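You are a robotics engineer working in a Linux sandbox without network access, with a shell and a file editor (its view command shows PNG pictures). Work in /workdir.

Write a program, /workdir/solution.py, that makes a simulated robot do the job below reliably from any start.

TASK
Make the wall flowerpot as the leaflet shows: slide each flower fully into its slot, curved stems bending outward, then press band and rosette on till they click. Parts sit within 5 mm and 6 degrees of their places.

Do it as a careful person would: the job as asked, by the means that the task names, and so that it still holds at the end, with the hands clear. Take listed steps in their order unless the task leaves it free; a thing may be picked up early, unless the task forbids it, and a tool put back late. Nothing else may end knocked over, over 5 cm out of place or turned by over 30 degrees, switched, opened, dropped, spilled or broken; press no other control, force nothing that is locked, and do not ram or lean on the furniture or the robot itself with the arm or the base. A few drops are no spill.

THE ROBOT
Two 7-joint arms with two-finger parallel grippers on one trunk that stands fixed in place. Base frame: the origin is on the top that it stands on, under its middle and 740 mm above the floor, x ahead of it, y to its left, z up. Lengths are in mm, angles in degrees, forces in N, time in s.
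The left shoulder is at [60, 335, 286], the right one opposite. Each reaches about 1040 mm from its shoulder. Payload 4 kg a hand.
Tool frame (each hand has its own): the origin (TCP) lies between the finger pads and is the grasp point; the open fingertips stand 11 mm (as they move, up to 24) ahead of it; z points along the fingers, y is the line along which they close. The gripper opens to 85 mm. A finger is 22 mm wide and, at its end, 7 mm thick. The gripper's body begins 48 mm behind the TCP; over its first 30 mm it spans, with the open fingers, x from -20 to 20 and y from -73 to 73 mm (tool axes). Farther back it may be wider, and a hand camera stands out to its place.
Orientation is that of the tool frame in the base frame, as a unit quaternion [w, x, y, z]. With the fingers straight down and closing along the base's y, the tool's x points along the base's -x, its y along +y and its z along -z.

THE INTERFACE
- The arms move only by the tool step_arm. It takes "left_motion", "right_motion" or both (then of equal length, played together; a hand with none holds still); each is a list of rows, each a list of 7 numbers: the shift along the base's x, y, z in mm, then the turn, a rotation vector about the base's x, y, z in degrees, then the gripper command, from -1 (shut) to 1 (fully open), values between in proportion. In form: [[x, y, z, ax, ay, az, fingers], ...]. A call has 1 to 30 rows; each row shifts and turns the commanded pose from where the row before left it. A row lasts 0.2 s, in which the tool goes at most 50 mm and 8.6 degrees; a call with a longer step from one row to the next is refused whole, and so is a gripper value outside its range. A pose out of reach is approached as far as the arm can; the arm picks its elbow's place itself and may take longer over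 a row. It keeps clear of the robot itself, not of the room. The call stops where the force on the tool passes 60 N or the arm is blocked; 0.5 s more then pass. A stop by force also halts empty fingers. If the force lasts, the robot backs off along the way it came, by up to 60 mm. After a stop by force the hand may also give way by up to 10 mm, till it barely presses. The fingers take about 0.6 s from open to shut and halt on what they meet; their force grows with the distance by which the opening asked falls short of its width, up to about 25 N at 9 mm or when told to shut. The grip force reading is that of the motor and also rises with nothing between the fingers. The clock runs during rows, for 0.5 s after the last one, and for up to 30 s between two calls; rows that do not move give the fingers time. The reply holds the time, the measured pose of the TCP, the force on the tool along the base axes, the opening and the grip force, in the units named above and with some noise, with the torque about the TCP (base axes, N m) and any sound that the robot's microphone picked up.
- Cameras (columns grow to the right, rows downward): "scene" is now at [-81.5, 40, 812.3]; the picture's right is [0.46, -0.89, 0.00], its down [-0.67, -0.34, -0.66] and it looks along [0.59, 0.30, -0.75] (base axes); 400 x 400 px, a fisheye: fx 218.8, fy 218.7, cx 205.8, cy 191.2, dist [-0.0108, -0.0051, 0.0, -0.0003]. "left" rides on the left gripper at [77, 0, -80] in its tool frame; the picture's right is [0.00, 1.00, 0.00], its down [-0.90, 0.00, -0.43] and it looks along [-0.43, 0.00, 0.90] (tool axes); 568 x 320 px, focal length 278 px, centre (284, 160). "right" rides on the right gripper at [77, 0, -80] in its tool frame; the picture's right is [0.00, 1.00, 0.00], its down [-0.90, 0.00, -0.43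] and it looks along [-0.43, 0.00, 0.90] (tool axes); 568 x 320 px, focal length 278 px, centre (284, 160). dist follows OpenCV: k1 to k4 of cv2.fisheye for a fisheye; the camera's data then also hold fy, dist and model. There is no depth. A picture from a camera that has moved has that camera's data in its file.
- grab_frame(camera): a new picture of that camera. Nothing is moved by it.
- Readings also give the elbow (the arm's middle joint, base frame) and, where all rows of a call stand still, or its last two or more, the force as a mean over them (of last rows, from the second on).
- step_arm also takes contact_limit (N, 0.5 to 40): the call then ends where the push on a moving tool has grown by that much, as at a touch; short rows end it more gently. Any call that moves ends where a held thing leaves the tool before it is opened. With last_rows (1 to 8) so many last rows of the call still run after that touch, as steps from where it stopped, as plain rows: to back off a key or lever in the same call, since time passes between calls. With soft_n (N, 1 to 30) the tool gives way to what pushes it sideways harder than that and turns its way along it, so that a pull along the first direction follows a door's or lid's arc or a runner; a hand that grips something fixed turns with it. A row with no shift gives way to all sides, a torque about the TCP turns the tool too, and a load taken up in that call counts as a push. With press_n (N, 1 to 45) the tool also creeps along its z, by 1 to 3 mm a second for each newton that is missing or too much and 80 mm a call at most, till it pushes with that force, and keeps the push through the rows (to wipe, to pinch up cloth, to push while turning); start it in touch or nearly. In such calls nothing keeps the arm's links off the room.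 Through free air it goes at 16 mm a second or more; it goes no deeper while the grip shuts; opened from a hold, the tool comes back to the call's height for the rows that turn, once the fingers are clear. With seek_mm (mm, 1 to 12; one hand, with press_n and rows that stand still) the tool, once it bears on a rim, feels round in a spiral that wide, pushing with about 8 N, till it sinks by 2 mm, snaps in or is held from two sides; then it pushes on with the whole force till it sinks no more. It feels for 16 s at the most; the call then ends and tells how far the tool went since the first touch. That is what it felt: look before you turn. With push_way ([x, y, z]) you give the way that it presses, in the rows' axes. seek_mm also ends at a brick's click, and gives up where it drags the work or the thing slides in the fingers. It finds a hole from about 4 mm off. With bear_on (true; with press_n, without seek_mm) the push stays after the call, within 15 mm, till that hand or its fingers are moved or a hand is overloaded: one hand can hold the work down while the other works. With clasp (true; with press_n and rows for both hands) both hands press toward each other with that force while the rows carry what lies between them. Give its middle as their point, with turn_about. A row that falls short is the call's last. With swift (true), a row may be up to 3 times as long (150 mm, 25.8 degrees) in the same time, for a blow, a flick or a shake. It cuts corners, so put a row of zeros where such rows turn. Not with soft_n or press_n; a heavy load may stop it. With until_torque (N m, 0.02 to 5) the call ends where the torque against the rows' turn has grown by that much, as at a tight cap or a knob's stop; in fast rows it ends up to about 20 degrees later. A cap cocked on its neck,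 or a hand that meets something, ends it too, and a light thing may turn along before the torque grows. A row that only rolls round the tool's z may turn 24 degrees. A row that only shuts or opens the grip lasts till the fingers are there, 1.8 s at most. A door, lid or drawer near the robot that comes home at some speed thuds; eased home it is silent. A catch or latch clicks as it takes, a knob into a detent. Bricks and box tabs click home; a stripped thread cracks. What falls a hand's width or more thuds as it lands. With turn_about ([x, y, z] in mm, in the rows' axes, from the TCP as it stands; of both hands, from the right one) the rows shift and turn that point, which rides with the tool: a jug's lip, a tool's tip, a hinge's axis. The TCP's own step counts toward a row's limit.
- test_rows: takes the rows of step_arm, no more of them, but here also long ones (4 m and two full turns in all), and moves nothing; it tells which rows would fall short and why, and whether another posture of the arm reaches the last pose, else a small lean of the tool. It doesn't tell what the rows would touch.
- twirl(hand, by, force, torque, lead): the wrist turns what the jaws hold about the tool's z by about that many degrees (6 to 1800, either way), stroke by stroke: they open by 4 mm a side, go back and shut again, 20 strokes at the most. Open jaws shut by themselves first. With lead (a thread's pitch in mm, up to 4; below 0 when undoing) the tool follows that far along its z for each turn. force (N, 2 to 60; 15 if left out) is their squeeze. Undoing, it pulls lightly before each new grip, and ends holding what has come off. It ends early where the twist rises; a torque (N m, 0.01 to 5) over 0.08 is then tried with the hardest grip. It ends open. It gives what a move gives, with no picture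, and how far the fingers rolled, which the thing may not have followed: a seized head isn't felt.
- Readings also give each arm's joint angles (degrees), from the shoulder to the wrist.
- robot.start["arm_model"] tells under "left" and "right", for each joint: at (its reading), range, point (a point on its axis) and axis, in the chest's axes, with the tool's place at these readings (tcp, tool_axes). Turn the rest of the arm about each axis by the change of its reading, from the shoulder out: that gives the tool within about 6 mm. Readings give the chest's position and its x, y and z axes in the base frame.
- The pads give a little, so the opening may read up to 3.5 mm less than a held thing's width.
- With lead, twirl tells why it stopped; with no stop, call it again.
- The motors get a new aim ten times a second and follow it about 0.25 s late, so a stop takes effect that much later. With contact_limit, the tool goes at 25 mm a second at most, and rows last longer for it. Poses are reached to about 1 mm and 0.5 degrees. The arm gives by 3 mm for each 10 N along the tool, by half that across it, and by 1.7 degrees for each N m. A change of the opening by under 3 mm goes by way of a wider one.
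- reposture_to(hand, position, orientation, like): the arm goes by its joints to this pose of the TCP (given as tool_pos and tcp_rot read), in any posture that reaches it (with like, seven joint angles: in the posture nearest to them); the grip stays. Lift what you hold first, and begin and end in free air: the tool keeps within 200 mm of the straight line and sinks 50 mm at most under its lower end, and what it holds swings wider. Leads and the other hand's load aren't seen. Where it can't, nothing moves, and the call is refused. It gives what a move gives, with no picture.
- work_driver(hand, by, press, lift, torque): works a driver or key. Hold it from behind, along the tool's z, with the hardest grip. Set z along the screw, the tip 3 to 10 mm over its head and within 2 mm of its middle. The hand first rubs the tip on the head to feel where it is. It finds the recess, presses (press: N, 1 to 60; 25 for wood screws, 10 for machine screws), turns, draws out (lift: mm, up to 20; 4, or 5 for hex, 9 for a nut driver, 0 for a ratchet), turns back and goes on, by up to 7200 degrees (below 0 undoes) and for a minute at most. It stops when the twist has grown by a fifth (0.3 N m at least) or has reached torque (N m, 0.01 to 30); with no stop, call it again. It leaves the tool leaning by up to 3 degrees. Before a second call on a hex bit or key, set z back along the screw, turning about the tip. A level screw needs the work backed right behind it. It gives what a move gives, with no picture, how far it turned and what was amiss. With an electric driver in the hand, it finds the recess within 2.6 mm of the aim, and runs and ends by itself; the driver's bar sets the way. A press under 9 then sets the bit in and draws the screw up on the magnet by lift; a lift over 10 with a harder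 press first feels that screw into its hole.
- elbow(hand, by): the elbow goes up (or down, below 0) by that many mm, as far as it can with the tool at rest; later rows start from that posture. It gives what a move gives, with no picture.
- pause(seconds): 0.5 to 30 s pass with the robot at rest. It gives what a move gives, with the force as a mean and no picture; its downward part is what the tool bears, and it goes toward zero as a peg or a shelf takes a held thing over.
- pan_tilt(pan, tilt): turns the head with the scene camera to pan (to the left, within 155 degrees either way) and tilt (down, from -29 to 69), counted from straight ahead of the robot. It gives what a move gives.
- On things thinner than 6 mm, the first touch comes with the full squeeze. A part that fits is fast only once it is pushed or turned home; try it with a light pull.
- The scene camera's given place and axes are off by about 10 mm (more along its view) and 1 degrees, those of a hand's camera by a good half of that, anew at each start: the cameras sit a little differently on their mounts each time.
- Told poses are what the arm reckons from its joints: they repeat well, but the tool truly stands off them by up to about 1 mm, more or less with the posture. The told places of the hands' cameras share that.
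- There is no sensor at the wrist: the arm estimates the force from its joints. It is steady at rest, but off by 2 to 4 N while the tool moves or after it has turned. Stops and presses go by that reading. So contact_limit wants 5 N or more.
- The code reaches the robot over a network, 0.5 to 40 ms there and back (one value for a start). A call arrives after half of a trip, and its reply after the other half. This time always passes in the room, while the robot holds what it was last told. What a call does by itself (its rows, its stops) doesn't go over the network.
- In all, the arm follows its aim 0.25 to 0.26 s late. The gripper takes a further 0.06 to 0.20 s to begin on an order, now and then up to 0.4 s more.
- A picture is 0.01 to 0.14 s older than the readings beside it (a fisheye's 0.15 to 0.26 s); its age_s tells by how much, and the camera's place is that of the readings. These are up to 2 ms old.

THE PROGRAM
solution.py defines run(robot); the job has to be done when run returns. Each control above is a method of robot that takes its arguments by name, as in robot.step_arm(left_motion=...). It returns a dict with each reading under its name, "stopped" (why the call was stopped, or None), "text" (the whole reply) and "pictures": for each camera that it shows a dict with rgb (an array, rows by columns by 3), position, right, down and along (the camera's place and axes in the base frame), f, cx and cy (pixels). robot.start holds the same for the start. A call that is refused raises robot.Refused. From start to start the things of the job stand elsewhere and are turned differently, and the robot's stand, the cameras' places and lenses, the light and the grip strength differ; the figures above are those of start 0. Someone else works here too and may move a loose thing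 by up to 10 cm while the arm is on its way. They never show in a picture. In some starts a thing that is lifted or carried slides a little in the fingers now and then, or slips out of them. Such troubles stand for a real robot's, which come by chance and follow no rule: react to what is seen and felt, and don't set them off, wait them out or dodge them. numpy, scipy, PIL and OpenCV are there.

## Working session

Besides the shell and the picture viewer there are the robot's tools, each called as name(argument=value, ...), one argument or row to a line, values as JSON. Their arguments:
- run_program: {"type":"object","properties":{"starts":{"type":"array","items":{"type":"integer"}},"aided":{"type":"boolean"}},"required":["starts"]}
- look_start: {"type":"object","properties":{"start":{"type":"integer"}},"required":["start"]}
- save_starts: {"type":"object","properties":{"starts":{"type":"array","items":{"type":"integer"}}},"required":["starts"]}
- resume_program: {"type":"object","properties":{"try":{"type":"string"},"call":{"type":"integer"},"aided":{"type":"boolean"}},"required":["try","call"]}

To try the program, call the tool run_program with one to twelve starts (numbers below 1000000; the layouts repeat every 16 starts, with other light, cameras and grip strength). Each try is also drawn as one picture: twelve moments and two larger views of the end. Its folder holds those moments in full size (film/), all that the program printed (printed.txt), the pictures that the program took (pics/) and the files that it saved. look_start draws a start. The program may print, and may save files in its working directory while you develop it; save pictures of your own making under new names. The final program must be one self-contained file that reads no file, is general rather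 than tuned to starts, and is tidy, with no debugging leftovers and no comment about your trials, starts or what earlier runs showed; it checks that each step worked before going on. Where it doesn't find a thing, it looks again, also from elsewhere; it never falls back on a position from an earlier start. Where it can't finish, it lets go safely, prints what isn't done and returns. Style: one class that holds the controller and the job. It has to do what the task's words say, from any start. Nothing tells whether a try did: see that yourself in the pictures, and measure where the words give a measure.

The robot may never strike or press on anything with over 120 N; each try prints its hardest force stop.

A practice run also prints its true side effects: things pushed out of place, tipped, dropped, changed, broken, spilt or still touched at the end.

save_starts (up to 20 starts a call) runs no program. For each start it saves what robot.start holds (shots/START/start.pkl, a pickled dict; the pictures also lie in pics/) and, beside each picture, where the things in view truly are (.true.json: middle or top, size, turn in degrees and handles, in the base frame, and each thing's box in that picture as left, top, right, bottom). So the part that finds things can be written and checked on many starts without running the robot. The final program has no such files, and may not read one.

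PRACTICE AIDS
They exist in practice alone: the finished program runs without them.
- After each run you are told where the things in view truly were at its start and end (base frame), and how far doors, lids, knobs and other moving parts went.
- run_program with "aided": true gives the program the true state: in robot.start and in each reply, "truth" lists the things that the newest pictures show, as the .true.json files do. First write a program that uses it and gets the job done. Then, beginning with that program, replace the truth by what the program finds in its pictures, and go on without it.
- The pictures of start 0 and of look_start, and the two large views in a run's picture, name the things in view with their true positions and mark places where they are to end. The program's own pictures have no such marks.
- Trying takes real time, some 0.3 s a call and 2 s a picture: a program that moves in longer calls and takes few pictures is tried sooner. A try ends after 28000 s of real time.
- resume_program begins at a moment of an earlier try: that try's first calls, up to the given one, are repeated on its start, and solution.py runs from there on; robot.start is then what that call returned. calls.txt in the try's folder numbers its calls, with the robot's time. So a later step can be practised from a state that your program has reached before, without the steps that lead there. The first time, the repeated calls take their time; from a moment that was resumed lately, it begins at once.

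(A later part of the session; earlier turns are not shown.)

```bash
cd /workdir && cat src/e_job.py
```

```text
# ---------------------------------------------------------------- the job

ORDER = list(PARTS)
SURVEYS = ({"left": (160, 480, 800), "right": (-480, -160, 160)}, {"left": (0, 320, 640), "right": (-640, -320, 0)})
NUDGES = ((0, 0), (-1.5, 0), (1.5, 0), (-1, 1.8), (-1, -1.8), (-3, 0))
MOST_STEPS = 120
GIVE = 0.3


class Florist:
    """Drives the robot through the leaflet's steps, looking before and after each of them.

    A step that goes wrong raises InterruptedError: the hands let go, and the job is planned anew from
    what is seen then. LookupError means that a part, or a way to go on, can't be found.
    """

    def __init__(self, robot):
        self.robot, self.state = robot, robot.start
        self.stance = {hand: stance_of(*self.tool(hand)) for hand in SIDE}
        self.fingers = dict.fromkeys(SIDE, 1.0)
        self.mounts = {hand: np.zeros(6) for hand in SIDE}
        self.table = self.site = self.load = None
        self.poses, self.clicked = {}, {}
        self.entered, self.doubtful, self.strays = set(), set(), set()
        self.misses, self.straightened = dict.fromkeys(PARTS, 0), dict.fromkeys(SLOTS, 0)
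        self.seat = None
        self.snapped = self.reviewed = False

    # ------------------------------------------------------------ moving

    def tool(self, hand):
        w, x, y, z = self.state[hand + "_tcp_rot"]
        return np.array(self.state[hand + "_tool_pos"], float), Rotation.from_quat([x, y, z, w]).as_matrix()

    def command(self, hand, stance, control, /, **arguments):
        """Makes a call that takes a hand to a stance; tells whether it ran to its end."""
        self.state = control(**arguments)
        self.snapped |= any(sound in self.state.get("heard", "") for sound in ("snap", "click"))
        elsewhere = self.state["stopped"] or "press_n" in arguments
        self.stance[hand] = stance_of(*self.tool(hand)) if elsewhere else np.array(stance)
        if self.load and self.load["hand"] == hand:
            self.poses[self.load["name"]] = compose(self.stance[hand][:3], self.load["in_hand"])
        return not self.state["stopped"]

    def reposture(self, hand, stance):
        """Goes to a stance by the joints, in the planned posture; tells whether the hand got there."""
        x, y, z, w = Rotation.from_matrix(tool_axes(stance)).as_quat().tolist()
        try:
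            self.command(hand, stance, self.robot.reposture_to, hand=hand, position=position(stance).tolist(),
                         orientation=[w, x, y, z], like=np.clip(posture(hand, stance)[0], -174, 174).tolist())
        except self.robot.Refused:
            if near(self.stance[hand], stance, 150, 60):
                self.move(hand, stance)
        return np.linalg.norm(self.tool(hand)[0] - position(stance)) < 6

    def swing(self, hand, stance):
        """Goes to a stance, high above the table if it is far; later plans avoid one that can't be reached."""
        via = stance
        if not near(self.stance[hand], stance, 160, 65):
            self.lift(hand, AIRWAY)
            via = aloft(stance)
        if not (self.reposture(hand, via) and (via[3] == stance[3] or self.move(hand, stance))):
            if self.table and "held thing" not in (self.state["stopped"] or ""):
                self.table["barred"][hand].append(stance)
            self.stance[hand] = stance_of(*self.tool(hand))
            raise InterruptedError(f"the {hand} hand did not get to its place")

    def move(self, hand, stance, step=30, **options):
        """Goes straight to a stance."""
        shift = position(stance) - position(self.stance[hand])
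        turn = Rotation.from_matrix(tool_axes(stance) @ tool_axes(self.stance[hand]).T).as_rotvec(degrees=True)
        count = min(30, int(max(np.linalg.norm(shift) / step, np.linalg.norm(turn) / 5)) + 1)
        rows = [[*(shift / count).tolist(), *(turn / count).tolist(), self.fingers[hand]]] * count
        return self.command(hand, stance, self.robot.step_arm, **{hand + "_motion": rows}, **options)

    def stay(self, hand, rows=1, **options):
        self.command(hand, self.stance[hand], self.robot.step_arm,
                     **{hand + "_motion": [[0] * 6 + [self.fingers[hand]]] * rows}, **options)

    def set_fingers(self, hand, opening):
        order = float(np.clip(opening / 42.5 - 1, -1, 1))
        if order != self.fingers[hand]:
            self.fingers[hand] = order
            self.stay(hand)

    def lift(self, hand, height, step=30):
        """Goes straight up to a height, also if the move is cut short as the fingers come off something."""
        for _ in range(4):
            if self.stance[hand][3] < height - 2:
                self.move(hand, raised(self.stance[hand], height - self.stance[hand][3]), step)

    def rise(self, hand):
        """Takes a hand that is low up above all parts."""
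        if self.stance[hand][3] < 80:
            self.lift(hand, self.stance[hand][3] + HOVER)

    def lower(self, hand, height):
        """Goes straight down; tells whether the hand got near that height before it met something."""
        for _ in range(2):
            if self.stance[hand][3] > height + 6:
                self.move(hand, raised(self.stance[hand], height - self.stance[hand][3]), contact_limit=8)
        return self.stance[hand][3] <= height + 6

    def is_resting(self, hand):
        return np.allclose(self.stance[hand], rest(hand))

    def retire(self, hand):
        self.rise(hand)
        if not self.is_resting(hand):
            self.swing(hand, rest(hand))

    def hands(self):
        """Both hands, the one that is out at work first."""
        return sorted(SIDE, key=self.is_resting)

    # ------------------------------------------------------------ what is where

    def offset(self, name):
        """A flower's tip along and across its slot from where it belongs, and its turn."""
        return relative(in_lane(self.poses["pot"], name, self.seat or SEATED), self.poses[name])

    def error(self, name):
        """How far a flower's tip or its middle is from its place."""
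        along, across, turn = self.offset(name)
        return np.hypot(max(along, 0), max(abs(across), abs(across + 120 * np.radians(turn))))

    def is_lined_up(self, name, spare=0):
        """Whether a flower lies in its lane. One that overlaps the pot and wasn't slid in lies on top of it."""
        along, across, turn = self.offset(name)
        mouth = mouth_radius(name, 6) - SEATED
        return max((-8 if name in self.entered else mouth) - along, along - mouth - 25, abs(across) - 9,
                   abs(turn) - 6) < spare

    def touched_by(self, name):
        others = {other: pose for other, pose in self.poses.items() if other != name}
        return in_the_way(placed(PARTS[name]["body"], self.poses[name]), others, 5)

    def level(self, name):
        """About the height at which a part lies. A stray, one that left the fingers on its way, may lie on others."""
        if name not in self.strays:
            return PLATE if name in self.clicked else 0
        middle = placed([BALANCE.get(name, (0, 0))], self.poses[name])
        if name != "pot" and depth_in(placed(POT_OUTLINE, self.poses["pot"]), middle)[0] > 0:
            return PLATE
        return 12 if self.touched_by(name) else 0

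    def riders(self):
        """The parts that stick in the pot or sit on it."""
        return [name for name in SLOTS if self.is_lined_up(name)
                and SEATED + self.offset(name)[0] < mouth_radius(name, 0) - 5] + list(self.clicked)

    def record(self, name, pose):
        """Takes note of where a part lies; what rides on the pot goes with it."""
        if name == "pot":
            for rider in self.riders():
                self.poses[rider] = compose(pose, relative(self.poses["pot"], self.poses[rider]))
            self.reviewed &= near(pose, self.poses["pot"], 4, 2)
        heading = self.poses[name][2]
        self.poses[name] = np.r_[pose[:2], wrap(heading + wrap(pose[2] - heading, PERIOD.get(name, 360)))]

    # ------------------------------------------------------------ seeing

    def shoot(self, hand):
        other = OTHER_HAND[hand]
        own_links = arm_balls(hand, self.stance[hand])[-LINK_BALLS // 2:]
        return {"hand": hand, "picture": self.robot.grab_frame(camera=hand)["pictures"][hand],
                "tool": self.tool(hand), "opening": self.state[hand + "_opening"],
                "robot": np.vstack([COLUMN_BALLS, own_links, arm_balls(other, self.stance[other])])}

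    def look(self, hand):
        return make_view(self.shoot(hand), self.mounts[hand])

    def look_from(self, hand, stance):
        self.swing(hand, stance)
        self.set_fingers(hand, 85)
        return self.look(hand)

    def sight(self, view, name):
        """Fits a part near where it is believed to be; tells whether it is there."""
        if name == "pot":
            covers = [solid(other, self.poses[other], PLATE) for other in self.clicked]
        else:
            covers = [solid("pot", self.poses["pot"])] if name in SLOTS and name not in self.strays else []
        fit = follow(hiding(view, covers), name, self.poses[name], self.level(name))
        if is_sound(fit):
            self.record(name, fit["pose"])
        return is_sound(fit)

    def sight_stray(self, view, name):
        """Fits a part that has come down anywhere near where it was last held; tells whether it is there."""
        last = self.poses[name]
        others = [(other, self.poses[other], self.level(other)) for other in ORDER if other != name]
        self.poses[name] = rummage(view, name, last, others)
        seen = self.sight(view, name) and self.sight(view, name)
        if not seen:
            self.poses[name] = last
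        return seen

    def notice(self, view, wanted):
        """Takes note of loose parts that have moved; tells whether the wanted one is in view."""
        found = False
        for name, fit in detect(view, ORDER).items():
            if name == wanted and fit["seen"] > 0.7 and fit["score"] > LEAST_SCORE.get(name, 0.65):
                self.record(name, fit["pose"])
                found = True
            elif (fit["seen"] > 0.9 and fit["score"] > 0.85 and name not in self.riders()
                  and 12 < np.hypot(*(fit["pose"] - self.poses[name])[:2]) < 200):
                self.record(name, fit["pose"])
        return found

    def inspect(self, hand, name, towards, height):
        """Looks at a part from above, from the posture nearest to a stance; tells whether it was seen."""
        middle = placed([PARTS[name]["body"].mean(0)], self.poses[name])[0]
        stances = viewpoints(middle, towards[2] + np.arange(0, 360, 20), (15, 0, 30, -15), height)
        stances = stances[attainable(self.table, hand, stances)]
        if not len(stances):
            return False
        self.retire(OTHER_HAND[hand])
        turn = np.abs(posture(hand, stances)[0][:, 6] - posture(hand, towards)[0][6])
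        view = self.look_from(hand, stances[(turn + 2 * np.abs(stances[:, 4] - 15)).argmin()])
        seen = self.sight_stray(view, name) if name in self.strays else self.sight(view, name)
        if self.notice(view, None if seen else name):
            self.sight(view, name)
            return True
        return seen

    def find(self, hand, name, towards):
        """Finds a part again: where it was, then from higher up and other sides, then all over the table."""
        looks = ((hand, 0, 260), (hand, 90, 380), (OTHER_HAND[hand], 0, 320), (hand, -90, 320))
        if not (any(self.inspect(looker, name, towards + (0, 0, turn, 0, 0), height) for looker, turn, height in looks)
                or any(self.notice(make_view(shot, self.mounts[shot["hand"]]), name)
                       for stops in SURVEYS for shot in self.scan(stops))):
            raise LookupError(f"the {name} is nowhere to be seen")
        self.doubtful.discard(name)
        if not self.level(name):
            self.strays.discard(name)

    def scan(self, stops, hands=SIDE):
        """Yields pictures from high up that together cover the table."""
        for hand in hands:
            self.retire(OTHER_HAND[hand])
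            self.set_fingers(hand, 85)
            yield from self.tour(hand, [np.array([370, y, 180, 420, 5.0]) for y in stops[hand]])

    def tour(self, hand, stances):
        """Yields a picture from each of the stances that the hand gets to."""
        for stance in stances:
            with suppress(InterruptedError):
                self.swing(hand, stance)
                yield self.shoot(hand)

    def sightings(self, shots):
        views = [make_view(shot, self.mounts[shot["hand"]]) for shot in shots]
        return [(view, name, fit) for view in views for name, fit in detect(view, ORDER).items()
                if fit["seen"] > 0.6 and fit["score"] > LEAST_SCORE.get(name, 0.65)]

    def survey(self):
        """Calibrates both hand cameras, finds all parts and charts the table."""
        high, close = [], []
        for hand in SIDE:
            high += self.scan(SURVEYS[0], [hand])
            close += self.tour(hand, ring_of_views(hand, self.sightings(high)))
        for _ in range(2):
            sightings = self.sightings(high + close)
            self.mounts = calibrate([s for s in sightings if s[1] != "rosette" and s[2]["score"] > 0.7], self.mounts)
        self.poses = best_poses(self.sightings(high + close))
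        if len(self.poses) < len(PARTS):
            high += self.scan(SURVEYS[1])
            self.poses = best_poses(self.sightings(high + close))
        if len(self.poses) < len(PARTS):
            raise LookupError("not found: " + ", ".join(name for name in ORDER if name not in self.poses))
        self.table = chart_table([make_view(shot, self.mounts[shot["hand"]]) for shot in high], self.poses)

    def review(self):
        """Measures the pot and all that rides on it, as the mean of views from different sides."""
        pot, riders = self.poses["pot"], self.riders()
        pots, places = [], {name: [] for name in riders}
        for hand, turn in product(self.hands(), (0, 180, 90, -90)):
            if len(pots) >= 2 and all(places.values()):
                break
            stances = viewpoints(in_lane(pot, "yellow aster", 160), pot[2] + turn + np.array([0, 20, -20]),
                                 (15, 0, 30), 330)
            stances = stances[attainable(self.table, hand, stances)]
            if len(stances):
                self.retire(OTHER_HAND[hand])
                view = self.look_from(hand, stances[0])
                if not self.sight(view, "pot"):
                    continue
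                pots.append(self.poses["pot"])
                for name in riders:
                    if self.sight(view, name):
                        places[name].append(relative(self.poses["pot"], self.poses[name]))
        if pots:
            self.record("pot", mean_pose(pots))
        for name in filter(places.get, riders):
            self.poses[name] = compose(self.poses["pot"], mean_pose(places[name]))
< truncated lines 299-312 >
...    if not (self.sight(self.look(hand), name) and near(self.poses[name], pose, 15, 10)):
            raise InterruptedError(f"the {name} is no longer where it was")
        stance = raised(stance_at(self.poses[name], grip["stance"]), self.level(name))
        self.set_fingers(hand, grip["opening"])
        self.move(hand, raised(stance, 26))
        self.load = {"hand": hand, "name": name, "grip": grip, "in_hand": relative(grip["stance"], (0, 0, 0))}
        self.move(hand, stance, contact_limit=8)
        if self.stance[hand][3] > stance[3] + 4 and name not in self.strays:
            raise InterruptedError(f"the fingers came down on something at the {name}")
        self.set_fingers(hand, 0)
        self.check_load()

    def check_load(self):
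        if not self.holds(self.load["hand"], self.load["grip"]):
            raise InterruptedError(f"the {self.load['name']} is not between the fingers")

    def release(self):
        hand, grip = self.load["hand"], self.load["grip"]
        self.load = None
        self.set_fingers(hand, grip["opening"])
        self.rise(hand)
        self.set_fingers(hand, 85)

    def let_go(self):
        """Sets down what is still held, and takes both hands clear of the parts."""
        if self.load:
            self.misses[self.load["name"]] += 1
            self.strays |= {self.load["name"]} - self.entered
            if self.holds(self.load["hand"], self.load["grip"]):
                self.lower(self.load["hand"], self.load["grip"]["stance"][3] + 0.5)
            self.release()
        for hand in SIDE:
            self.rise(hand)
            self.set_fingers(hand, 85)
        for hand in SIDE:
            if not any(map(self.is_resting, SIDE)):
                with suppress(InterruptedError):
                    self.retire(hand)

    def carry(self, name, plan):
        """Picks a part up and takes it along the planned way; tells whether it still lay where that starts."""
        hand, planned = plan["hand"], self.poses[name]
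        self.find(hand, name, plan["way"][0])
        if not near(self.poses[name], planned, 12, 8):
            return False
        self.retire(OTHER_HAND[hand])
        self.take(hand, name, plan["grip"])
        self.entered.discard(name)
        self.go_along(hand, plan["way"])
        return True

    def go_along(self, hand, way):
        """Lifts the held part and takes it along a way."""
        self.lift(hand, way[0, 3], 12)
        self.check_load()
        for start, end in zip(way, way[1:]):
            count = int(np.ceil(max(np.hypot(*(end - start)[:2]) / 130, abs(wrap(end[2] - start[2])) / 45)))
            for stance in between(start, end, np.arange(1, count + 1) / max(count, 1)):
                self.swing(hand, stance)
                self.check_load()

    def take_back(self, plan, reason):
        self.go_along(plan["hand"], plan["way"][::-1])
        self.doubtful |= set(in_the_way(placed(PARTS[self.load["name"]]["body"], plan["goal"]), self.poses, 110))
        raise InterruptedError(reason)

    def put_down(self, name, plan):
        """Sets the held part down; if something lies under it, takes it back to where it came from."""
        hand = plan["hand"]
        if not self.lower(hand, plan["grip"]["stance"][3] + 0.5) and name not in self.strays:
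            self.take_back(plan, f"there is something under the {name}")
        self.release()
        self.find(hand, name, self.stance[hand])

    def hold_pot(self, hand, hold):
        """Presses the pot down with the tips of the shut fingers and keeps it so."""
        pose = self.poses["pot"]
        view = self.look_from(hand, raised(stance_at(pose, hold), HOVER))
        if not (self.sight(view, "pot") and near(self.poses["pot"], pose, 8, 5)):
            raise InterruptedError("the pot is no longer where it was")
        stance, above = stance_at(self.poses["pot"], hold), 22 if "rosette" in self.clicked else 6
        self.set_fingers(hand, 0)
        self.move(hand, raised(stance, above + 8))
        self.move(hand, raised(stance, -2), 2, contact_limit=6)
        self.stay(hand, 6, press_n=12, push_way=[0, 0, -1], bear_on=True)
        if not -6 < self.stance[hand][3] - stance[3] < above:
            raise InterruptedError("the fingertips do not rest on the pot")

    def watch_lane(self, name, plan):
        """Measures the pot and the flower in its lane, and checks that both are as the plan expects."""
        pot = self.poses["pot"]
        view = self.look_from(plan["hand"], plan["view"])
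        if not (self.sight(view, "pot") and self.sight(view, name) and near(self.poses["pot"], pot, 10, 5)
                and self.is_lined_up(name, 3)):
            raise InterruptedError(f"the {name} is not in line with its slot")

    def push(self, hand, name, grip, short):
        """Grips a flower that lies in its lane, turns it into line and slides it to some way short of its seat."""
        travel = max(self.offset(name)[0] - short, 0)
        self.take(hand, name, grip)
        self.entered.add(name)
        start = (self.seat or SEATED) + self.offset(name)[0]
        in_line, goal = (raised(stance_at(in_lane(self.poses["pot"], name, r), grip["stance"]), 0.3)
                         for r in (start, start - travel))
        self.move(hand, in_line, 3)
        self.move(hand, goal, 0.7, contact_limit=9)
        self.release()

    def slide_in(self, name):
        """One hand holds the pot down while the other slides the flower along the table into its slot.

        The first flower is pushed home hard, and shows where the pictures put the end of a slot. The others
        go only just that far, as pushing the pot away would unseat those before them.
        """
        pot = self.poses["pot"]
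        plan = self.planned(plan_slide, pot, name) or self.planned(plan_slide, pot, name, False)
        if plan is None:
            raise LookupError(f"the hands can't get at the slot of the {name}")
        hand, holder = plan["hand"], OTHER_HAND[plan["hand"]]
        short = max(mouth_radius(name, 14) + 14 - plan["shank"]["at"] - SEATED, 4)
        self.reviewed = False
        self.doubtful |= {"pot", name}
        self.retire(holder)
        self.watch_lane(name, plan)
        if plan["hold"] is not None:
            self.hold_pot(holder, plan["hold"])
            self.watch_lane(name, plan)
        if self.offset(name)[0] > short + 15:
            self.push(hand, name, plan["shank"], short)
            self.watch_lane(name, plan)
        self.push(hand, name, plan["neck"], -1.3 if self.seat else -4)
        self.watch_lane(name, plan)
        if not self.seat and self.offset(name)[0] < 2:
            self.seat = SEATED + min(self.offset(name)[0] + 0.3, 0.5)
        self.retire(holder)
        self.doubtful -= {"pot", name}

    def straighten(self, name):
        """Turns a flower that is in its slot into line, stopping short of where it would push the pot away."""
        self.straightened[name] += 1
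        ways = self.planned(grips_for, name, GRIPS)
        if ways:
            hand, grip, _ = ways[0]
            self.reviewed = False
            self.retire(OTHER_HAND[hand])
            self.set_fingers(hand, 85)
            self.push(hand, name, grip, 0.8)
            self.doubtful.discard(name)

    def aim_at_pegs(self, name, plan):
        """Looks at the held part and at the pot below it; gives the stance that puts it on its pegs."""
        hand, grip = plan["hand"], plan["grip"]["stance"]
        self.lift(hand, grip[3] + PLATE + HOVER)
        self.check_load()
        view, now = make_view(dict(self.shoot(hand), robot=[]), self.mounts[hand]), stance_of(*self.tool(hand))
        fit = follow(view, name, self.poses[name], now[3] - grip[3])
        if not (is_sound(fit) and self.sight(hiding(view, [solid(name, fit["pose"], now[3] - grip[3])]), "pot")
                and near(self.goal(name), plan["goal"], 20, 10)):
            self.take_back(plan, f"the {name} is not above its pegs")
        in_hand = self.load["in_hand"]
        slip = (relative(now, fit["pose"]) - in_hand)[:2]
        in_hand[:2] += slip if np.hypot(*slip) > 3 else 0.6 * slip
        return raised(stance_at(self.goal(name), np.r_[relative(in_hand, (0, 0, 0)), grip[3:]]), PLATE)

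    def snug_up(self, hand, stance):
        """By the part just pressed on, draws the pot against the flowers, so that no slack is left in the slots."""
        slack = np.clip(np.mean([self.offset(name)[0] for name in SLOTS]) + 1, 0, 4)
        shift = placed([(slack, 0)], (0, 0, self.poses["pot"][2]))[0]
        eased = raised(self.stance[hand], GIVE * max(self.state[hand + "_wrist_force"][2], 0))
        self.move(hand, eased, 2)
        self.move(hand, np.r_[stance[:2] + shift, eased[2:]], 0.7, contact_limit=12)

    def press_on(self, name, plan):
        """Sets the band or the rosette, held above the pot, on its pegs and presses till it clicks."""
        hand = plan["hand"]
        self.snapped = self.reviewed = False
        for nudge in NUDGES:
            stance = self.aim_at_pegs(name, plan)
            stance[:2] = placed([nudge], stance[:3])[0]
            self.move(hand, raised(stance, 14))
            self.move(hand, stance, 1, contact_limit=8)
            self.stay(hand, 8, press_n=12, push_way=[0, 0, -1])
            if not self.snapped and self.stance[hand][3] < stance[3] + 4:
                self.stay(hand, 8, press_n=30, push_way=[0, 0, -1])
            if self.snapped or self.stance[hand][3] < stance[3] + 2:
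                self.clicked[name] = self.snapped
                self.snug_up(hand, stance)
                self.release()
                self.doubtful.discard(name)
                return
        self.take_back(plan, f"the {name} does not go onto its pegs")

    # ------------------------------------------------------------ the steps

    def planned(self, planner, *arguments):
        """What a planner finds with the usual margins or, failing that, with narrower ones."""
        for leeway in (0, 5, 10):
            plan = planner(dict(self.table, leeway=leeway), *arguments)
            if plan is not None:
                return plan
        return None

    def goal(self, name):
        """Where a part is to be carried."""
        return set_down_at(self.poses["pot"] if self.is_in("pot") else self.site, name)

    def is_in(self, name):
        if name == "pot":
            return near(self.poses["pot"], self.site, 8, 3) or bool(self.riders())
        return self.is_lined_up(name) and self.offset(name)[0] < 4 if name in SLOTS else name in self.clicked

    def is_crooked(self, name):
        return self.straightened[name] < 5 and self.error(name) > 2.6 + 0.2 * self.straightened[name]

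    def ways_to_take(self, name):
        """The grips for a part that leave the other parts alone, if there are any; after misses, others first."""
        ways = self.planned(grips_for, name, GRIPS) or self.planned(grips_for, name, SHANK_GRIPS) or []
        ways = [way for way in ways if not way[2]] or ways
        skipped = self.misses[name] // 2 % max(len(ways), 1)
        return ways[skipped:] + ways[:skipped]

    def put_aside(self, name, keep_clear=()):
        """Moves a part to a spot that no step before its own needs, and from which a hand can bring it on."""
        pot = self.poses["pot"] if self.is_in("pot") else self.site
        reserved = [work_zone(pot, step) for step in ORDER[:ORDER.index(name)]] + list(keep_clear)
        plan = self.planned(plan_parking, name, reserved, self.goal(name), self.ways_to_take(name))
        if plan is None:
            raise LookupError(f"there is no way to move the {name}")
        if self.carry(name, plan):
            self.put_down(name, plan)

    def lift_off(self, name):
        """Takes a stray part off those that it has fallen on."""
        below = self.touched_by(name)
        self.put_aside(name)
        self.doubtful.update(below)

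    def bring(self, name):
        """Does the next thing that the step with this part needs."""
        loose = {other: self.poses[other] for other in ORDER[1:] if other != name and other not in self.riders()}
        blocking = in_the_way(work_zone(self.site if name == "pot" else self.poses["pot"], name), loose, 8)
        if blocking and name not in ON_PEGS:
            return self.put_aside(blocking[0])
        if name in SLOTS and self.is_lined_up(name):
            return self.slide_in(name)
        if support(self.table, name, self.goal(name)) < 0:
            raise LookupError(f"the {name} would fall off the table")
        ways = self.ways_to_take(name)
        for other in ways[0][2] if ways else ():
            if other in loose and any(not way[2] for way in self.ways_to_take(other)):
                return self.put_aside(other, [placed(ways[0][1]["footprint"], self.poses[name])])
        plan = self.planned(plan_carry, name, self.poses[name], self.goal(name), ways)
        if plan is None:
            return self.put_aside(name)
        if self.carry(name, plan):
            self.press_on(name, plan) if name in ON_PEGS else self.put_down(name, plan)

    def advance(self):
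        """Does what is due next; tells whether there was anything left to do."""
        missing = [name for name in ORDER if not self.is_in(name)]
        crooked = [name for name in SLOTS if self.is_crooked(name)]
        if self.doubtful:
            hand = self.hands()[0]
            self.find(hand, min(self.doubtful, key=ORDER.index), self.stance[hand])
        elif self.strays:
            self.lift_off(min(self.strays))
        elif missing and missing[0] not in ON_PEGS:
            self.bring(missing[0])
        elif not self.reviewed:
            self.review()
        elif crooked:
            for name in crooked:
                self.straighten(name)
        elif missing:
            self.bring(missing[0])
        else:
            return False
        return True

    def work(self):
        for _ in range(MOST_STEPS):
            try:
                if not self.advance():
                    return
            except InterruptedError:
                self.let_go()

    def build(self):
        try:
            self.survey()
            self.site = self.planned(choose_site)
            if self.site is None:
                raise LookupError("there is no room to build")
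            self.work()
        except (LookupError, InterruptedError, self.robot.Refused) as trouble:
            print("Stopped:", trouble)
        self.let_go()
        for hand in self.hands():
            with suppress(InterruptedError):
                self.retire(hand)
        undone = [name for name in ORDER[1:] if self.site is None or not self.is_in(name)
                  or (self.error(name) > 5 if name in SLOTS else not self.clicked[name])]
        print("Not done: " + ", ".join(undone) if undone else "The flowerpot is finished.")


def run(robot):
    Florist(robot).build()
```

```bash
cd /workdir && sed -n 295,316p src/e_job.py; cat src/a_shapes.py src/c_arms.py
```

```text
        if pots:
            self.record("pot", mean_pose(pots))
        for name in filter(places.get, riders):
            self.poses[name] = compose(self.poses["pot"], mean_pose(places[name]))
        self.doubtful |= {name for name in riders if not places[name]} if pots else {"pot"}
        self.reviewed = bool(pots)

    # ------------------------------------------------------------ handling

    def holds(self, hand, grip):
        return abs(self.state[hand + "_opening"] - grip["width"]) < 4.5

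    def take(self, hand, name, grip):
        """From above the part, closes the fingers on it where it lies."""
        pose = self.poses[name]
        self.doubtful.add(name)
        self.swing(hand, raised(stance_at(pose, grip["stance"]), HOVER + self.level(name)))
        if not (self.sight(self.look(hand), name) and near(self.poses[name], pose, 15, 10)):
            raise InterruptedError(f"the {name} is no longer where it was")
        stance = raised(stance_at(self.poses[name], grip["stance"]), self.level(name))
        self.set_fingers(hand, grip["opening"])
        self.move(hand, raised(stance, 26))
"""Assembles the wall flowerpot: five flowers into their slots, then band and rosette.

Lengths are in mm and angles in degrees. A pose on the table is (x, y, heading).
"""
from contextlib import suppress
from itertools import product

import cv2
import numpy as np
from scipy import ndimage
from scipy.optimize import least_squares
from scipy.spatial import cKDTree
from scipy.spatial.transform import Rotation


# ---------------------------------------------------------------- plane geometry

def wrap(angle, period=360):
    return (angle + period / 2) % period - period / 2


def placed(points, pose):
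    """Points (n, 2 or 3) of a part at one pose, or at each of an array of poses."""
    points, pose = np.asarray(points, float), np.asarray(pose, float)[..., None, :]
    cos, sin = np.cos(np.radians(pose[..., 2])), np.sin(np.radians(pose[..., 2]))
    columns = [pose[..., 0] + cos * points[:, 0] - sin * points[:, 1],
               pose[..., 1] + sin * points[:, 0] + cos * points[:, 1]]
    if points.shape[1] == 3:
        columns.append(np.broadcast_to(points[:, 2], columns[0].shape))
    return np.stack(columns, -1)


def compose(pose, local):
    """A pose given in the frame of another (or of an array of others), in the base frame."""
    pose = np.asarray(pose, float)
    return np.concatenate([placed([local[:2]], pose)[..., 0, :], wrap(pose[..., 2:] + local[2])], -1)


def relative(frame, pose):
    """A pose as seen from a frame."""
    x, y = placed([np.subtract(pose[:2], frame[:2])], (0, 0, -frame[2]))[0]
    return np.array([x, y, wrap(pose[2] - frame[2])])


def near(pose, other, distance, angle):
    return np.hypot(*np.subtract(pose[:2], other[:2])) < distance and abs(wrap(pose[2] - other[2])) < angle


def mean_pose(poses):
    return compose(poses[0], np.mean([relative(poses[0], pose) for pose in poses], 0))


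def unit(vectors):
    return vectors / np.maximum(np.linalg.norm(vectors, axis=-1, keepdims=True), 1e-9)


def lattice(*axes):
    return np.stack(np.meshgrid(*axes, indexing="ij"), -1).reshape(-1, len(axes)).astype(float)


def circle(x, y, radius):
    angles = np.radians(np.arange(0, 360, 30))
    return np.c_[x + radius * np.cos(angles), y + radius * np.sin(angles)]


def both_sides(half):
    """An outline from its half on the left of the x axis."""
    return np.array(half + [(x, -y) for x, y in half[::-1] if y], float)


def depth_in(outline, points):
    """How far points lie inside an outline; negative outside."""
    contour = outline.astype(np.float32)
    return np.array([cv2.pointPolygonTest(contour, (float(x), float(y)), True) for x, y in points[:, :2]])


# ---------------------------------------------------------------- the kit

OTHER, TABLE, RED, PINK, YELLOW, ORANGE, GREEN, BROWN, WHITE, BLACK, HIDDEN = range(11)

ASTER = both_sides([(0, 15.5), (11, 22), (23, 24), (39, 27.5), (22, 15), (46, 14), (26, 5), (50, 0)])
TULIP = both_sides([(0, 14.7), (6, 20.5), (19, 24), (34, 25), (54.7, 23), (48.5, 15.8), (55.3, 7.6), (50.8, 0)])
CALYX = both_sides([(-44, 5), (-18, 7.5), (0, 14.5)])
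LEAF = np.array([(-0.8, 6), (1, 13.4), (7.2, 21), (17.6, 25.6), (31, 26.8), (27, 17), (21, 10.3), (15, 6)])


def flower(colour, head, head_pose, bend, leaf_at, side):
    """Slabs (colour, outline, bottom, top) of a flower: origin at its tip, x along the shank.

    side is 1 or -1 for a stem that bends left or right, 0 for the straight one.
    """
    spine = np.array([(5.5, 0), (80, 0)] + bend, float)
    slabs = [(colour, placed(head, head_pose), 0, 22),
             (GREEN, placed(CALYX, head_pose), 0, 22),
             (BROWN, np.vstack([spine + (0, 6), spine[::-1] - (0, 6)]), 7, 19)]
    slabs += [(GREEN, (LEAF + (leaf_at, 0)) * (1, s), 13, 17) for s in ((1,) if side else (1, -1))]
    return [(c, outline * (1, side or 1), bottom, top) for c, outline, bottom, top in slabs]


def band():
    """Slabs of the band: origin between its holes, x toward its straight edge."""
    middles = np.arange(77, -78, -22)
    arc = np.radians(np.arange(90, 270, 30))
    scallops = [(-6.9 + 11 * np.cos(a), y + 11 * np.sin(a)) for y in middles for a in arc]
    outline = np.array(scallops + [(-6.9, -88), (10.3, -88), (10.3, 88)])
    return ([(WHITE, outline, None, 12)] + [(RED, circle(-10.5, y, 3.1), 12, 12) for y in middles]
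            + [(BLACK, circle(0, y, 3.6), 12, 12) for y in (44, -44)])


def rosette():
    """Slabs of the rosette: a petal points along x."""
    angles = np.radians(np.arange(0, 360, 3))
    radius = 17 + 3.6 * np.abs(np.cos(5 * angles)) ** 0.5
    return [(YELLOW, np.c_[radius * np.cos(angles), radius * np.sin(angles)], 0, 12),
            (ORANGE, circle(0, 0, 8.8), 12, 16)]


def model(slabs):
    """What the vision and the planner need of a part: sample points on its faces and edges."""
    spots, halo, rim, body = [], [], [], []
    for index, (colour, outline, bottom, top) in enumerate(slabs):
        others = slabs[:index] + slabs[index + 1:]
        area = cv2.contourArea(outline.astype(np.float32), True)
        pitch = np.clip(np.sqrt(abs(area)) / 7, 1.5, 8)
        grid = lattice(*[np.arange(low + pitch / 2, high, pitch) for low, high in zip(outline.min(0), outline.max(0))])
        keep = depth_in(outline, grid) > 1.2
        for _, other, _, height in slabs[index + 1:]:
            keep &= (depth_in(other, grid) < -1) | (height < top)
        spots += [(x, y, top, colour) for x, y in grid[keep]]
        sides = np.roll(outline, -1, 0) - outline
        lengths = np.linalg.norm(sides, axis=1)
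        ends = np.cumsum(lengths)
        marks = np.arange(1, ends[-1], np.clip(ends[-1] / 60, 2.2, 5))
        k = np.searchsorted(ends, marks)
        along = sides[k] / lengths[k, None]
        points = outline[k] + along * (marks - ends[k] + lengths[k])[:, None]
        normals = np.sign(area) * along[:, ::-1] * (1, -1)
        low, high = np.full(len(k), np.nan if bottom is None else bottom, float), np.full(len(k), top)
        for _, other, _, height in others:
            low[depth_in(other, points + 1.5 * normals) > 0] = height
        visible = ~(low > top)
        rim.append(np.c_[points, normals, low, high, np.full(len(k), colour)][visible])
        outside = points + 5 * normals
        halo.append(np.c_[outside, high, np.full(len(k), colour)][depth_in(outline, outside) < -4][::2])
        body.append(np.vstack([points[::2], grid[keep][::3]]))
    spots = np.array(spots)
    colours, group, counts = np.unique(spots[:, 3], return_inverse=True, return_counts=True)
    return {"spots": spots, "weight": 1 / np.sqrt(counts[group]), "halo": np.vstack(halo), "rim": np.vstack(rim),
            "body": np.vstack(body), "colour": slabs[0][0], "top": slabs[0][3],
            "anchor": spots[spots[:, 3] == slabs[0][0], :2].mean(0),
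            "area": cv2.contourArea(slabs[0][1].astype(np.float32))}


TULIP_STEM = (PINK, TULIP, (186.2, 11.7, 12.3), [(110, 0.5), (143.9, 3.3)], 90.6)
ASTER_STEM = (RED, ASTER, (164.4, 17.7, 22.9), [(102, 0.8), (122.9, 3.9)], 90.9)
POT_FACE, POT_OUTLINE = both_sides([(-57.3, 63.8), (45.4, 97.8)]), both_sides([(-58, 64), (58, 102.5)])
PARTS = {
    "pot": dict(model([(RED, POT_FACE, 29, 29)]), body=model([(RED, POT_OUTLINE, 0, 29)])["body"]),
    "yellow aster": model(flower(YELLOW, ASTER, (200.3, 0, 0), [(156.8, 0)], 103.5, 0)),
    "left tulip": model(flower(*TULIP_STEM, 1)),
    "right tulip": model(flower(*TULIP_STEM, -1)),
    "left aster": model(flower(*ASTER_STEM, 1)),
    "right aster": model(flower(*ASTER_STEM, -1)),
    "band": model(band()),
    "rosette": model(rosette()),
}

SLOTS = {"yellow aster": 0, "left tulip": 16, "right tulip": -16, "left aster": 32, "right aster": -32}
SLOT_APEX, MOUTH, SEATED = -69.5, 127, 71
PERIOD = {"rosette": 36}
CENTRE_PEG, PLATE = (-18, 0, 0), 29
ON_PEGS = {"band": (36, 0, 0), "rosette": CENTRE_PEG}
BALANCE = {name: (145 if abs(angle) > 20 else 170, 12 * np.sign(angle)) for name, angle in SLOTS.items()}


def solid(name, pose, lift=0):
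    """The points around a part, for masking what it hides."""
    outline = placed(PARTS[name]["body"], pose)
    return np.vstack([np.c_[outline, np.full(len(outline), lift + z)] for z in (0, PARTS[name]["top"])])


def in_lane(pot, name, radius):
    """The pose of a flower in line with its slot, its tip at a radius from where the slots meet."""
    return compose(pot, compose((SLOT_APEX, 0, SLOTS[name]), (radius, 0, 0)))


def mouth_radius(name, aside):
    """The radius at which something in the lane, reaching out so far to both sides, meets the pot."""
    angle = np.radians(abs(SLOTS[name]))
    return (MOUTH + aside * np.sin(angle)) / np.cos(angle)


def lane_start(pot, name):
    return in_lane(pot, name, mouth_radius(name, 6) + 7)


def set_down_at(pot, name):
    """Where a part is carried to, for a pot at a pose."""
    return lane_start(pot, name) if name in SLOTS else compose(pot, ON_PEGS.get(name, (0, 0, 0)))


# ---------------------------------------------------------------- the arms
# A stance of a hand is (x, y, heading, z, lean) of its TCP. The fingers close across the heading,
# the camera sits behind them, and a positive lean tips the wrist toward the heading.

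SIDE = {"left": 1, "right": -1}
OTHER_HAND = {"left": "right", "right": "left"}
UPPER_ARM, FOREARM, WRIST_TO_TCP = 420.8, 314.3, 309.5
AIRWAY = 150
HAND_BALLS = np.array([(0, 0, 0, 20), (0, 40, -30, 22), (0, -40, -30, 22), (0, 48, -65, 26), (0, -48, -65, 26),
                       (0, 0, -70, 32), (80, 0, -88, 32), (45, 0, -115, 30), (0, 0, -120, 44), (0, 0, -180, 48),
                       (0, 0, -245, 52), (0, 0, -310, 55)], float)
LINK_BALLS = 14
COLUMNS = np.array([(60, 335, 50), (60, -335, 50), (0, 0, 55)], float)
KEEP_OUT = np.array([69, 69, 48])
COLUMN_BALLS = np.array([(x, y, z, radius) for x, y, radius in COLUMNS for z in range(20, 290, 40)])


def shoulder(hand):
    return np.array([60, 335 * SIDE[hand], 286.0])


def position(stances):
    return np.asarray(stances, float)[..., [0, 1, 3]]


def tool_axes(stances):
    heading, lean = np.radians(np.asarray(stances, float)[..., 2]), np.radians(np.asarray(stances, float)[..., 4])
    y = np.stack([-np.sin(heading), np.cos(heading), 0 * lean], -1)
    z = -np.stack([np.sin(lean) * np.cos(heading), np.sin(lean) * np.sin(heading), np.cos(lean)], -1)
    return np.stack([np.cross(y, z), y, z], -1)


def stance_of(tcp, axes):
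    heading = np.arctan2(-axes[0, 1], axes[1, 1])
    lean = np.arctan2(-axes[:2, 2] @ (np.cos(heading), np.sin(heading)), -axes[2, 2])
    return np.array([tcp[0], tcp[1], np.degrees(heading), tcp[2], np.degrees(lean)])


def stance_at(pose, local):
    """Stances given in the frame of a part, in the base frame; either argument may be an array."""
    pose, local = np.asarray(pose, float), np.asarray(local, float)
    place = placed(local.reshape(-1, 5)[:, :2], pose).reshape(pose.shape[:-1] + local.shape[:-1] + (2,))
    return np.stack(np.broadcast_arrays(place[..., 0], place[..., 1], wrap(pose[..., 2] + local[..., 2]),
                                        local[..., 3], local[..., 4]), -1)


def raised(stances, by):
    return stances + np.array([0, 0, 0, by, 0])


def aloft(stances):
    """The stances at a height from which a long swing, on which the hand may sink, passes over all things."""
    return np.maximum(stances, (-np.inf, -np.inf, -np.inf, AIRWAY, -np.inf))


def turn_between(a, b, axis):
    return np.degrees(np.arctan2((np.cross(a, b) * axis).sum(-1), (a * b).sum(-1)))


def posture(hand, stances, leeway=0):
    """Joint angles that keep arm and tool in one plane, whether they are well in range, and the elbow's place."""
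    axes = tool_axes(stances)
    wrist = position(stances) - WRIST_TO_TCP * axes[..., 2] - shoulder(hand)
    span = np.linalg.norm(wrist, axis=-1, keepdims=True)
    hinge = unit(np.cross(wrist, axes[..., 2]))
    cos = np.clip((UPPER_ARM ** 2 + span ** 2 - FOREARM ** 2) / (2 * UPPER_ARM * span), -1, 1)
    upper = (cos * wrist + np.sqrt(1 - cos ** 2) * np.cross(wrist, hinge)) / span
    fore = unit(wrist - UPPER_ARM * upper)
    forward = np.sign((upper * wrist)[..., :2].sum(-1))
    azimuth = np.arctan2(forward * upper[..., 1], forward * upper[..., 0])
    level = np.stack([-np.sin(azimuth), np.cos(azimuth), 0 * azimuth], -1)
    side = SIDE[hand]
    joints = np.stack([-side * np.degrees(azimuth), forward * np.degrees(np.arccos(upper[..., 2])),
                       side * turn_between(level, hinge, upper), turn_between(upper, fore, hinge), 0 * azimuth,
                       turn_between(fore, axes[..., 2], hinge),
                       side * turn_between(hinge, -axes[..., 1], axes[..., 2])], -1)
    across = -side * wrist[..., 1] / abs(shoulder(hand)[1])
    before_mast = shoulder(hand)[0] + wrist[..., 0] / np.maximum(across, 1)
    fine = ((span[..., 0] > 258 - leeway) & (span[..., 0] < 715 + leeway)
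            & ((across < 1) | (before_mast > 62 - 7 * leeway))
            & (np.hypot(wrist[..., 0], wrist[..., 1]) > 230 - 2 * leeway)
            & (np.abs(joints[..., [0, 5, 6]]) - leeway / 3 < (150, 112, 165)).all(-1))
    return joints, fine, shoulder(hand) + UPPER_ARM * upper


def arm_balls(hand, stances):
    """Balls (centre, radius) that cover the hand, and then the forearm and the upper arm."""
    in_hand = position(stances)[..., None, :] + HAND_BALLS[:, :3] @ np.swapaxes(tool_axes(stances), -1, -2)
    elbow = posture(hand, stances)[2][..., None, :]
    share = np.linspace(0, 1, LINK_BALLS // 2)[:, None]
    centres = np.concatenate([in_hand, elbow + share * (in_hand[..., -1:, :] - elbow),
                              elbow + share * (shoulder(hand) - elbow)], -2)
    radii = np.r_[HAND_BALLS[:, 3], np.full(LINK_BALLS, 56)]
    return np.concatenate([centres, np.broadcast_to(radii[:, None], centres.shape[:-1] + (1,))], -1)


def gap_between(balls, others):
    apart = np.linalg.norm(balls[..., :, None, :3] - others[..., None, :, :3], axis=-1)
    return (apart - balls[..., :, None, 3] - others[..., None, :, 3]).min((-1, -2))


def rest(hand):
    """Where a hand waits, off to its own side."""
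    return np.array([290, 690 * SIDE[hand], 180 + 57 * SIDE[hand], 300, 0.0])


def viewpoints(point, headings, leans, height=260):
    """Stances from which the camera, at a height above a point on the table, has it mid-picture."""
    heading, lean = lattice(headings, leans).T
    cos, sin = np.cos(np.radians(lean)), np.sin(np.radians(lean))
    ahead = 77 * cos - 80 * sin - height * np.tan(np.radians(25.5 - lean))
    return np.c_[point[0] + ahead * np.cos(np.radians(heading)), point[1] + ahead * np.sin(np.radians(heading)),
                 heading, height + 15 - 77 * sin - 80 * cos, lean]


def ring_of_views(hand, sightings):
    """Stances that show one of the sighted parts from several sides, and so how the camera sits on its mount."""
    other, rings = arm_balls(OTHER_HAND[hand], rest(OTHER_HAND[hand])), []
    for _, name, fit in sightings:
        ring = viewpoints(placed([PARTS[name]["body"].mean(0)], fit["pose"])[0], np.arange(0, 360, 15), [15], 280)
        joints, fine, _ = posture(hand, ring)
        fine &= (ring[:, 0] > 150) & (gap_between(arm_balls(hand, ring), other) > 30)
        if name not in ON_PEGS and fine.sum() > 3:
            rings.append((fine.sum() + 2 * (name == "pot"), ring[fine][np.argsort(joints[fine, 6])]))
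    if not rings:
        return []
    ring = max(rings, key=lambda entry: entry[0])[1]
    return ring[np.linspace(1, len(ring) - 2, 4).round().astype(int)]
```

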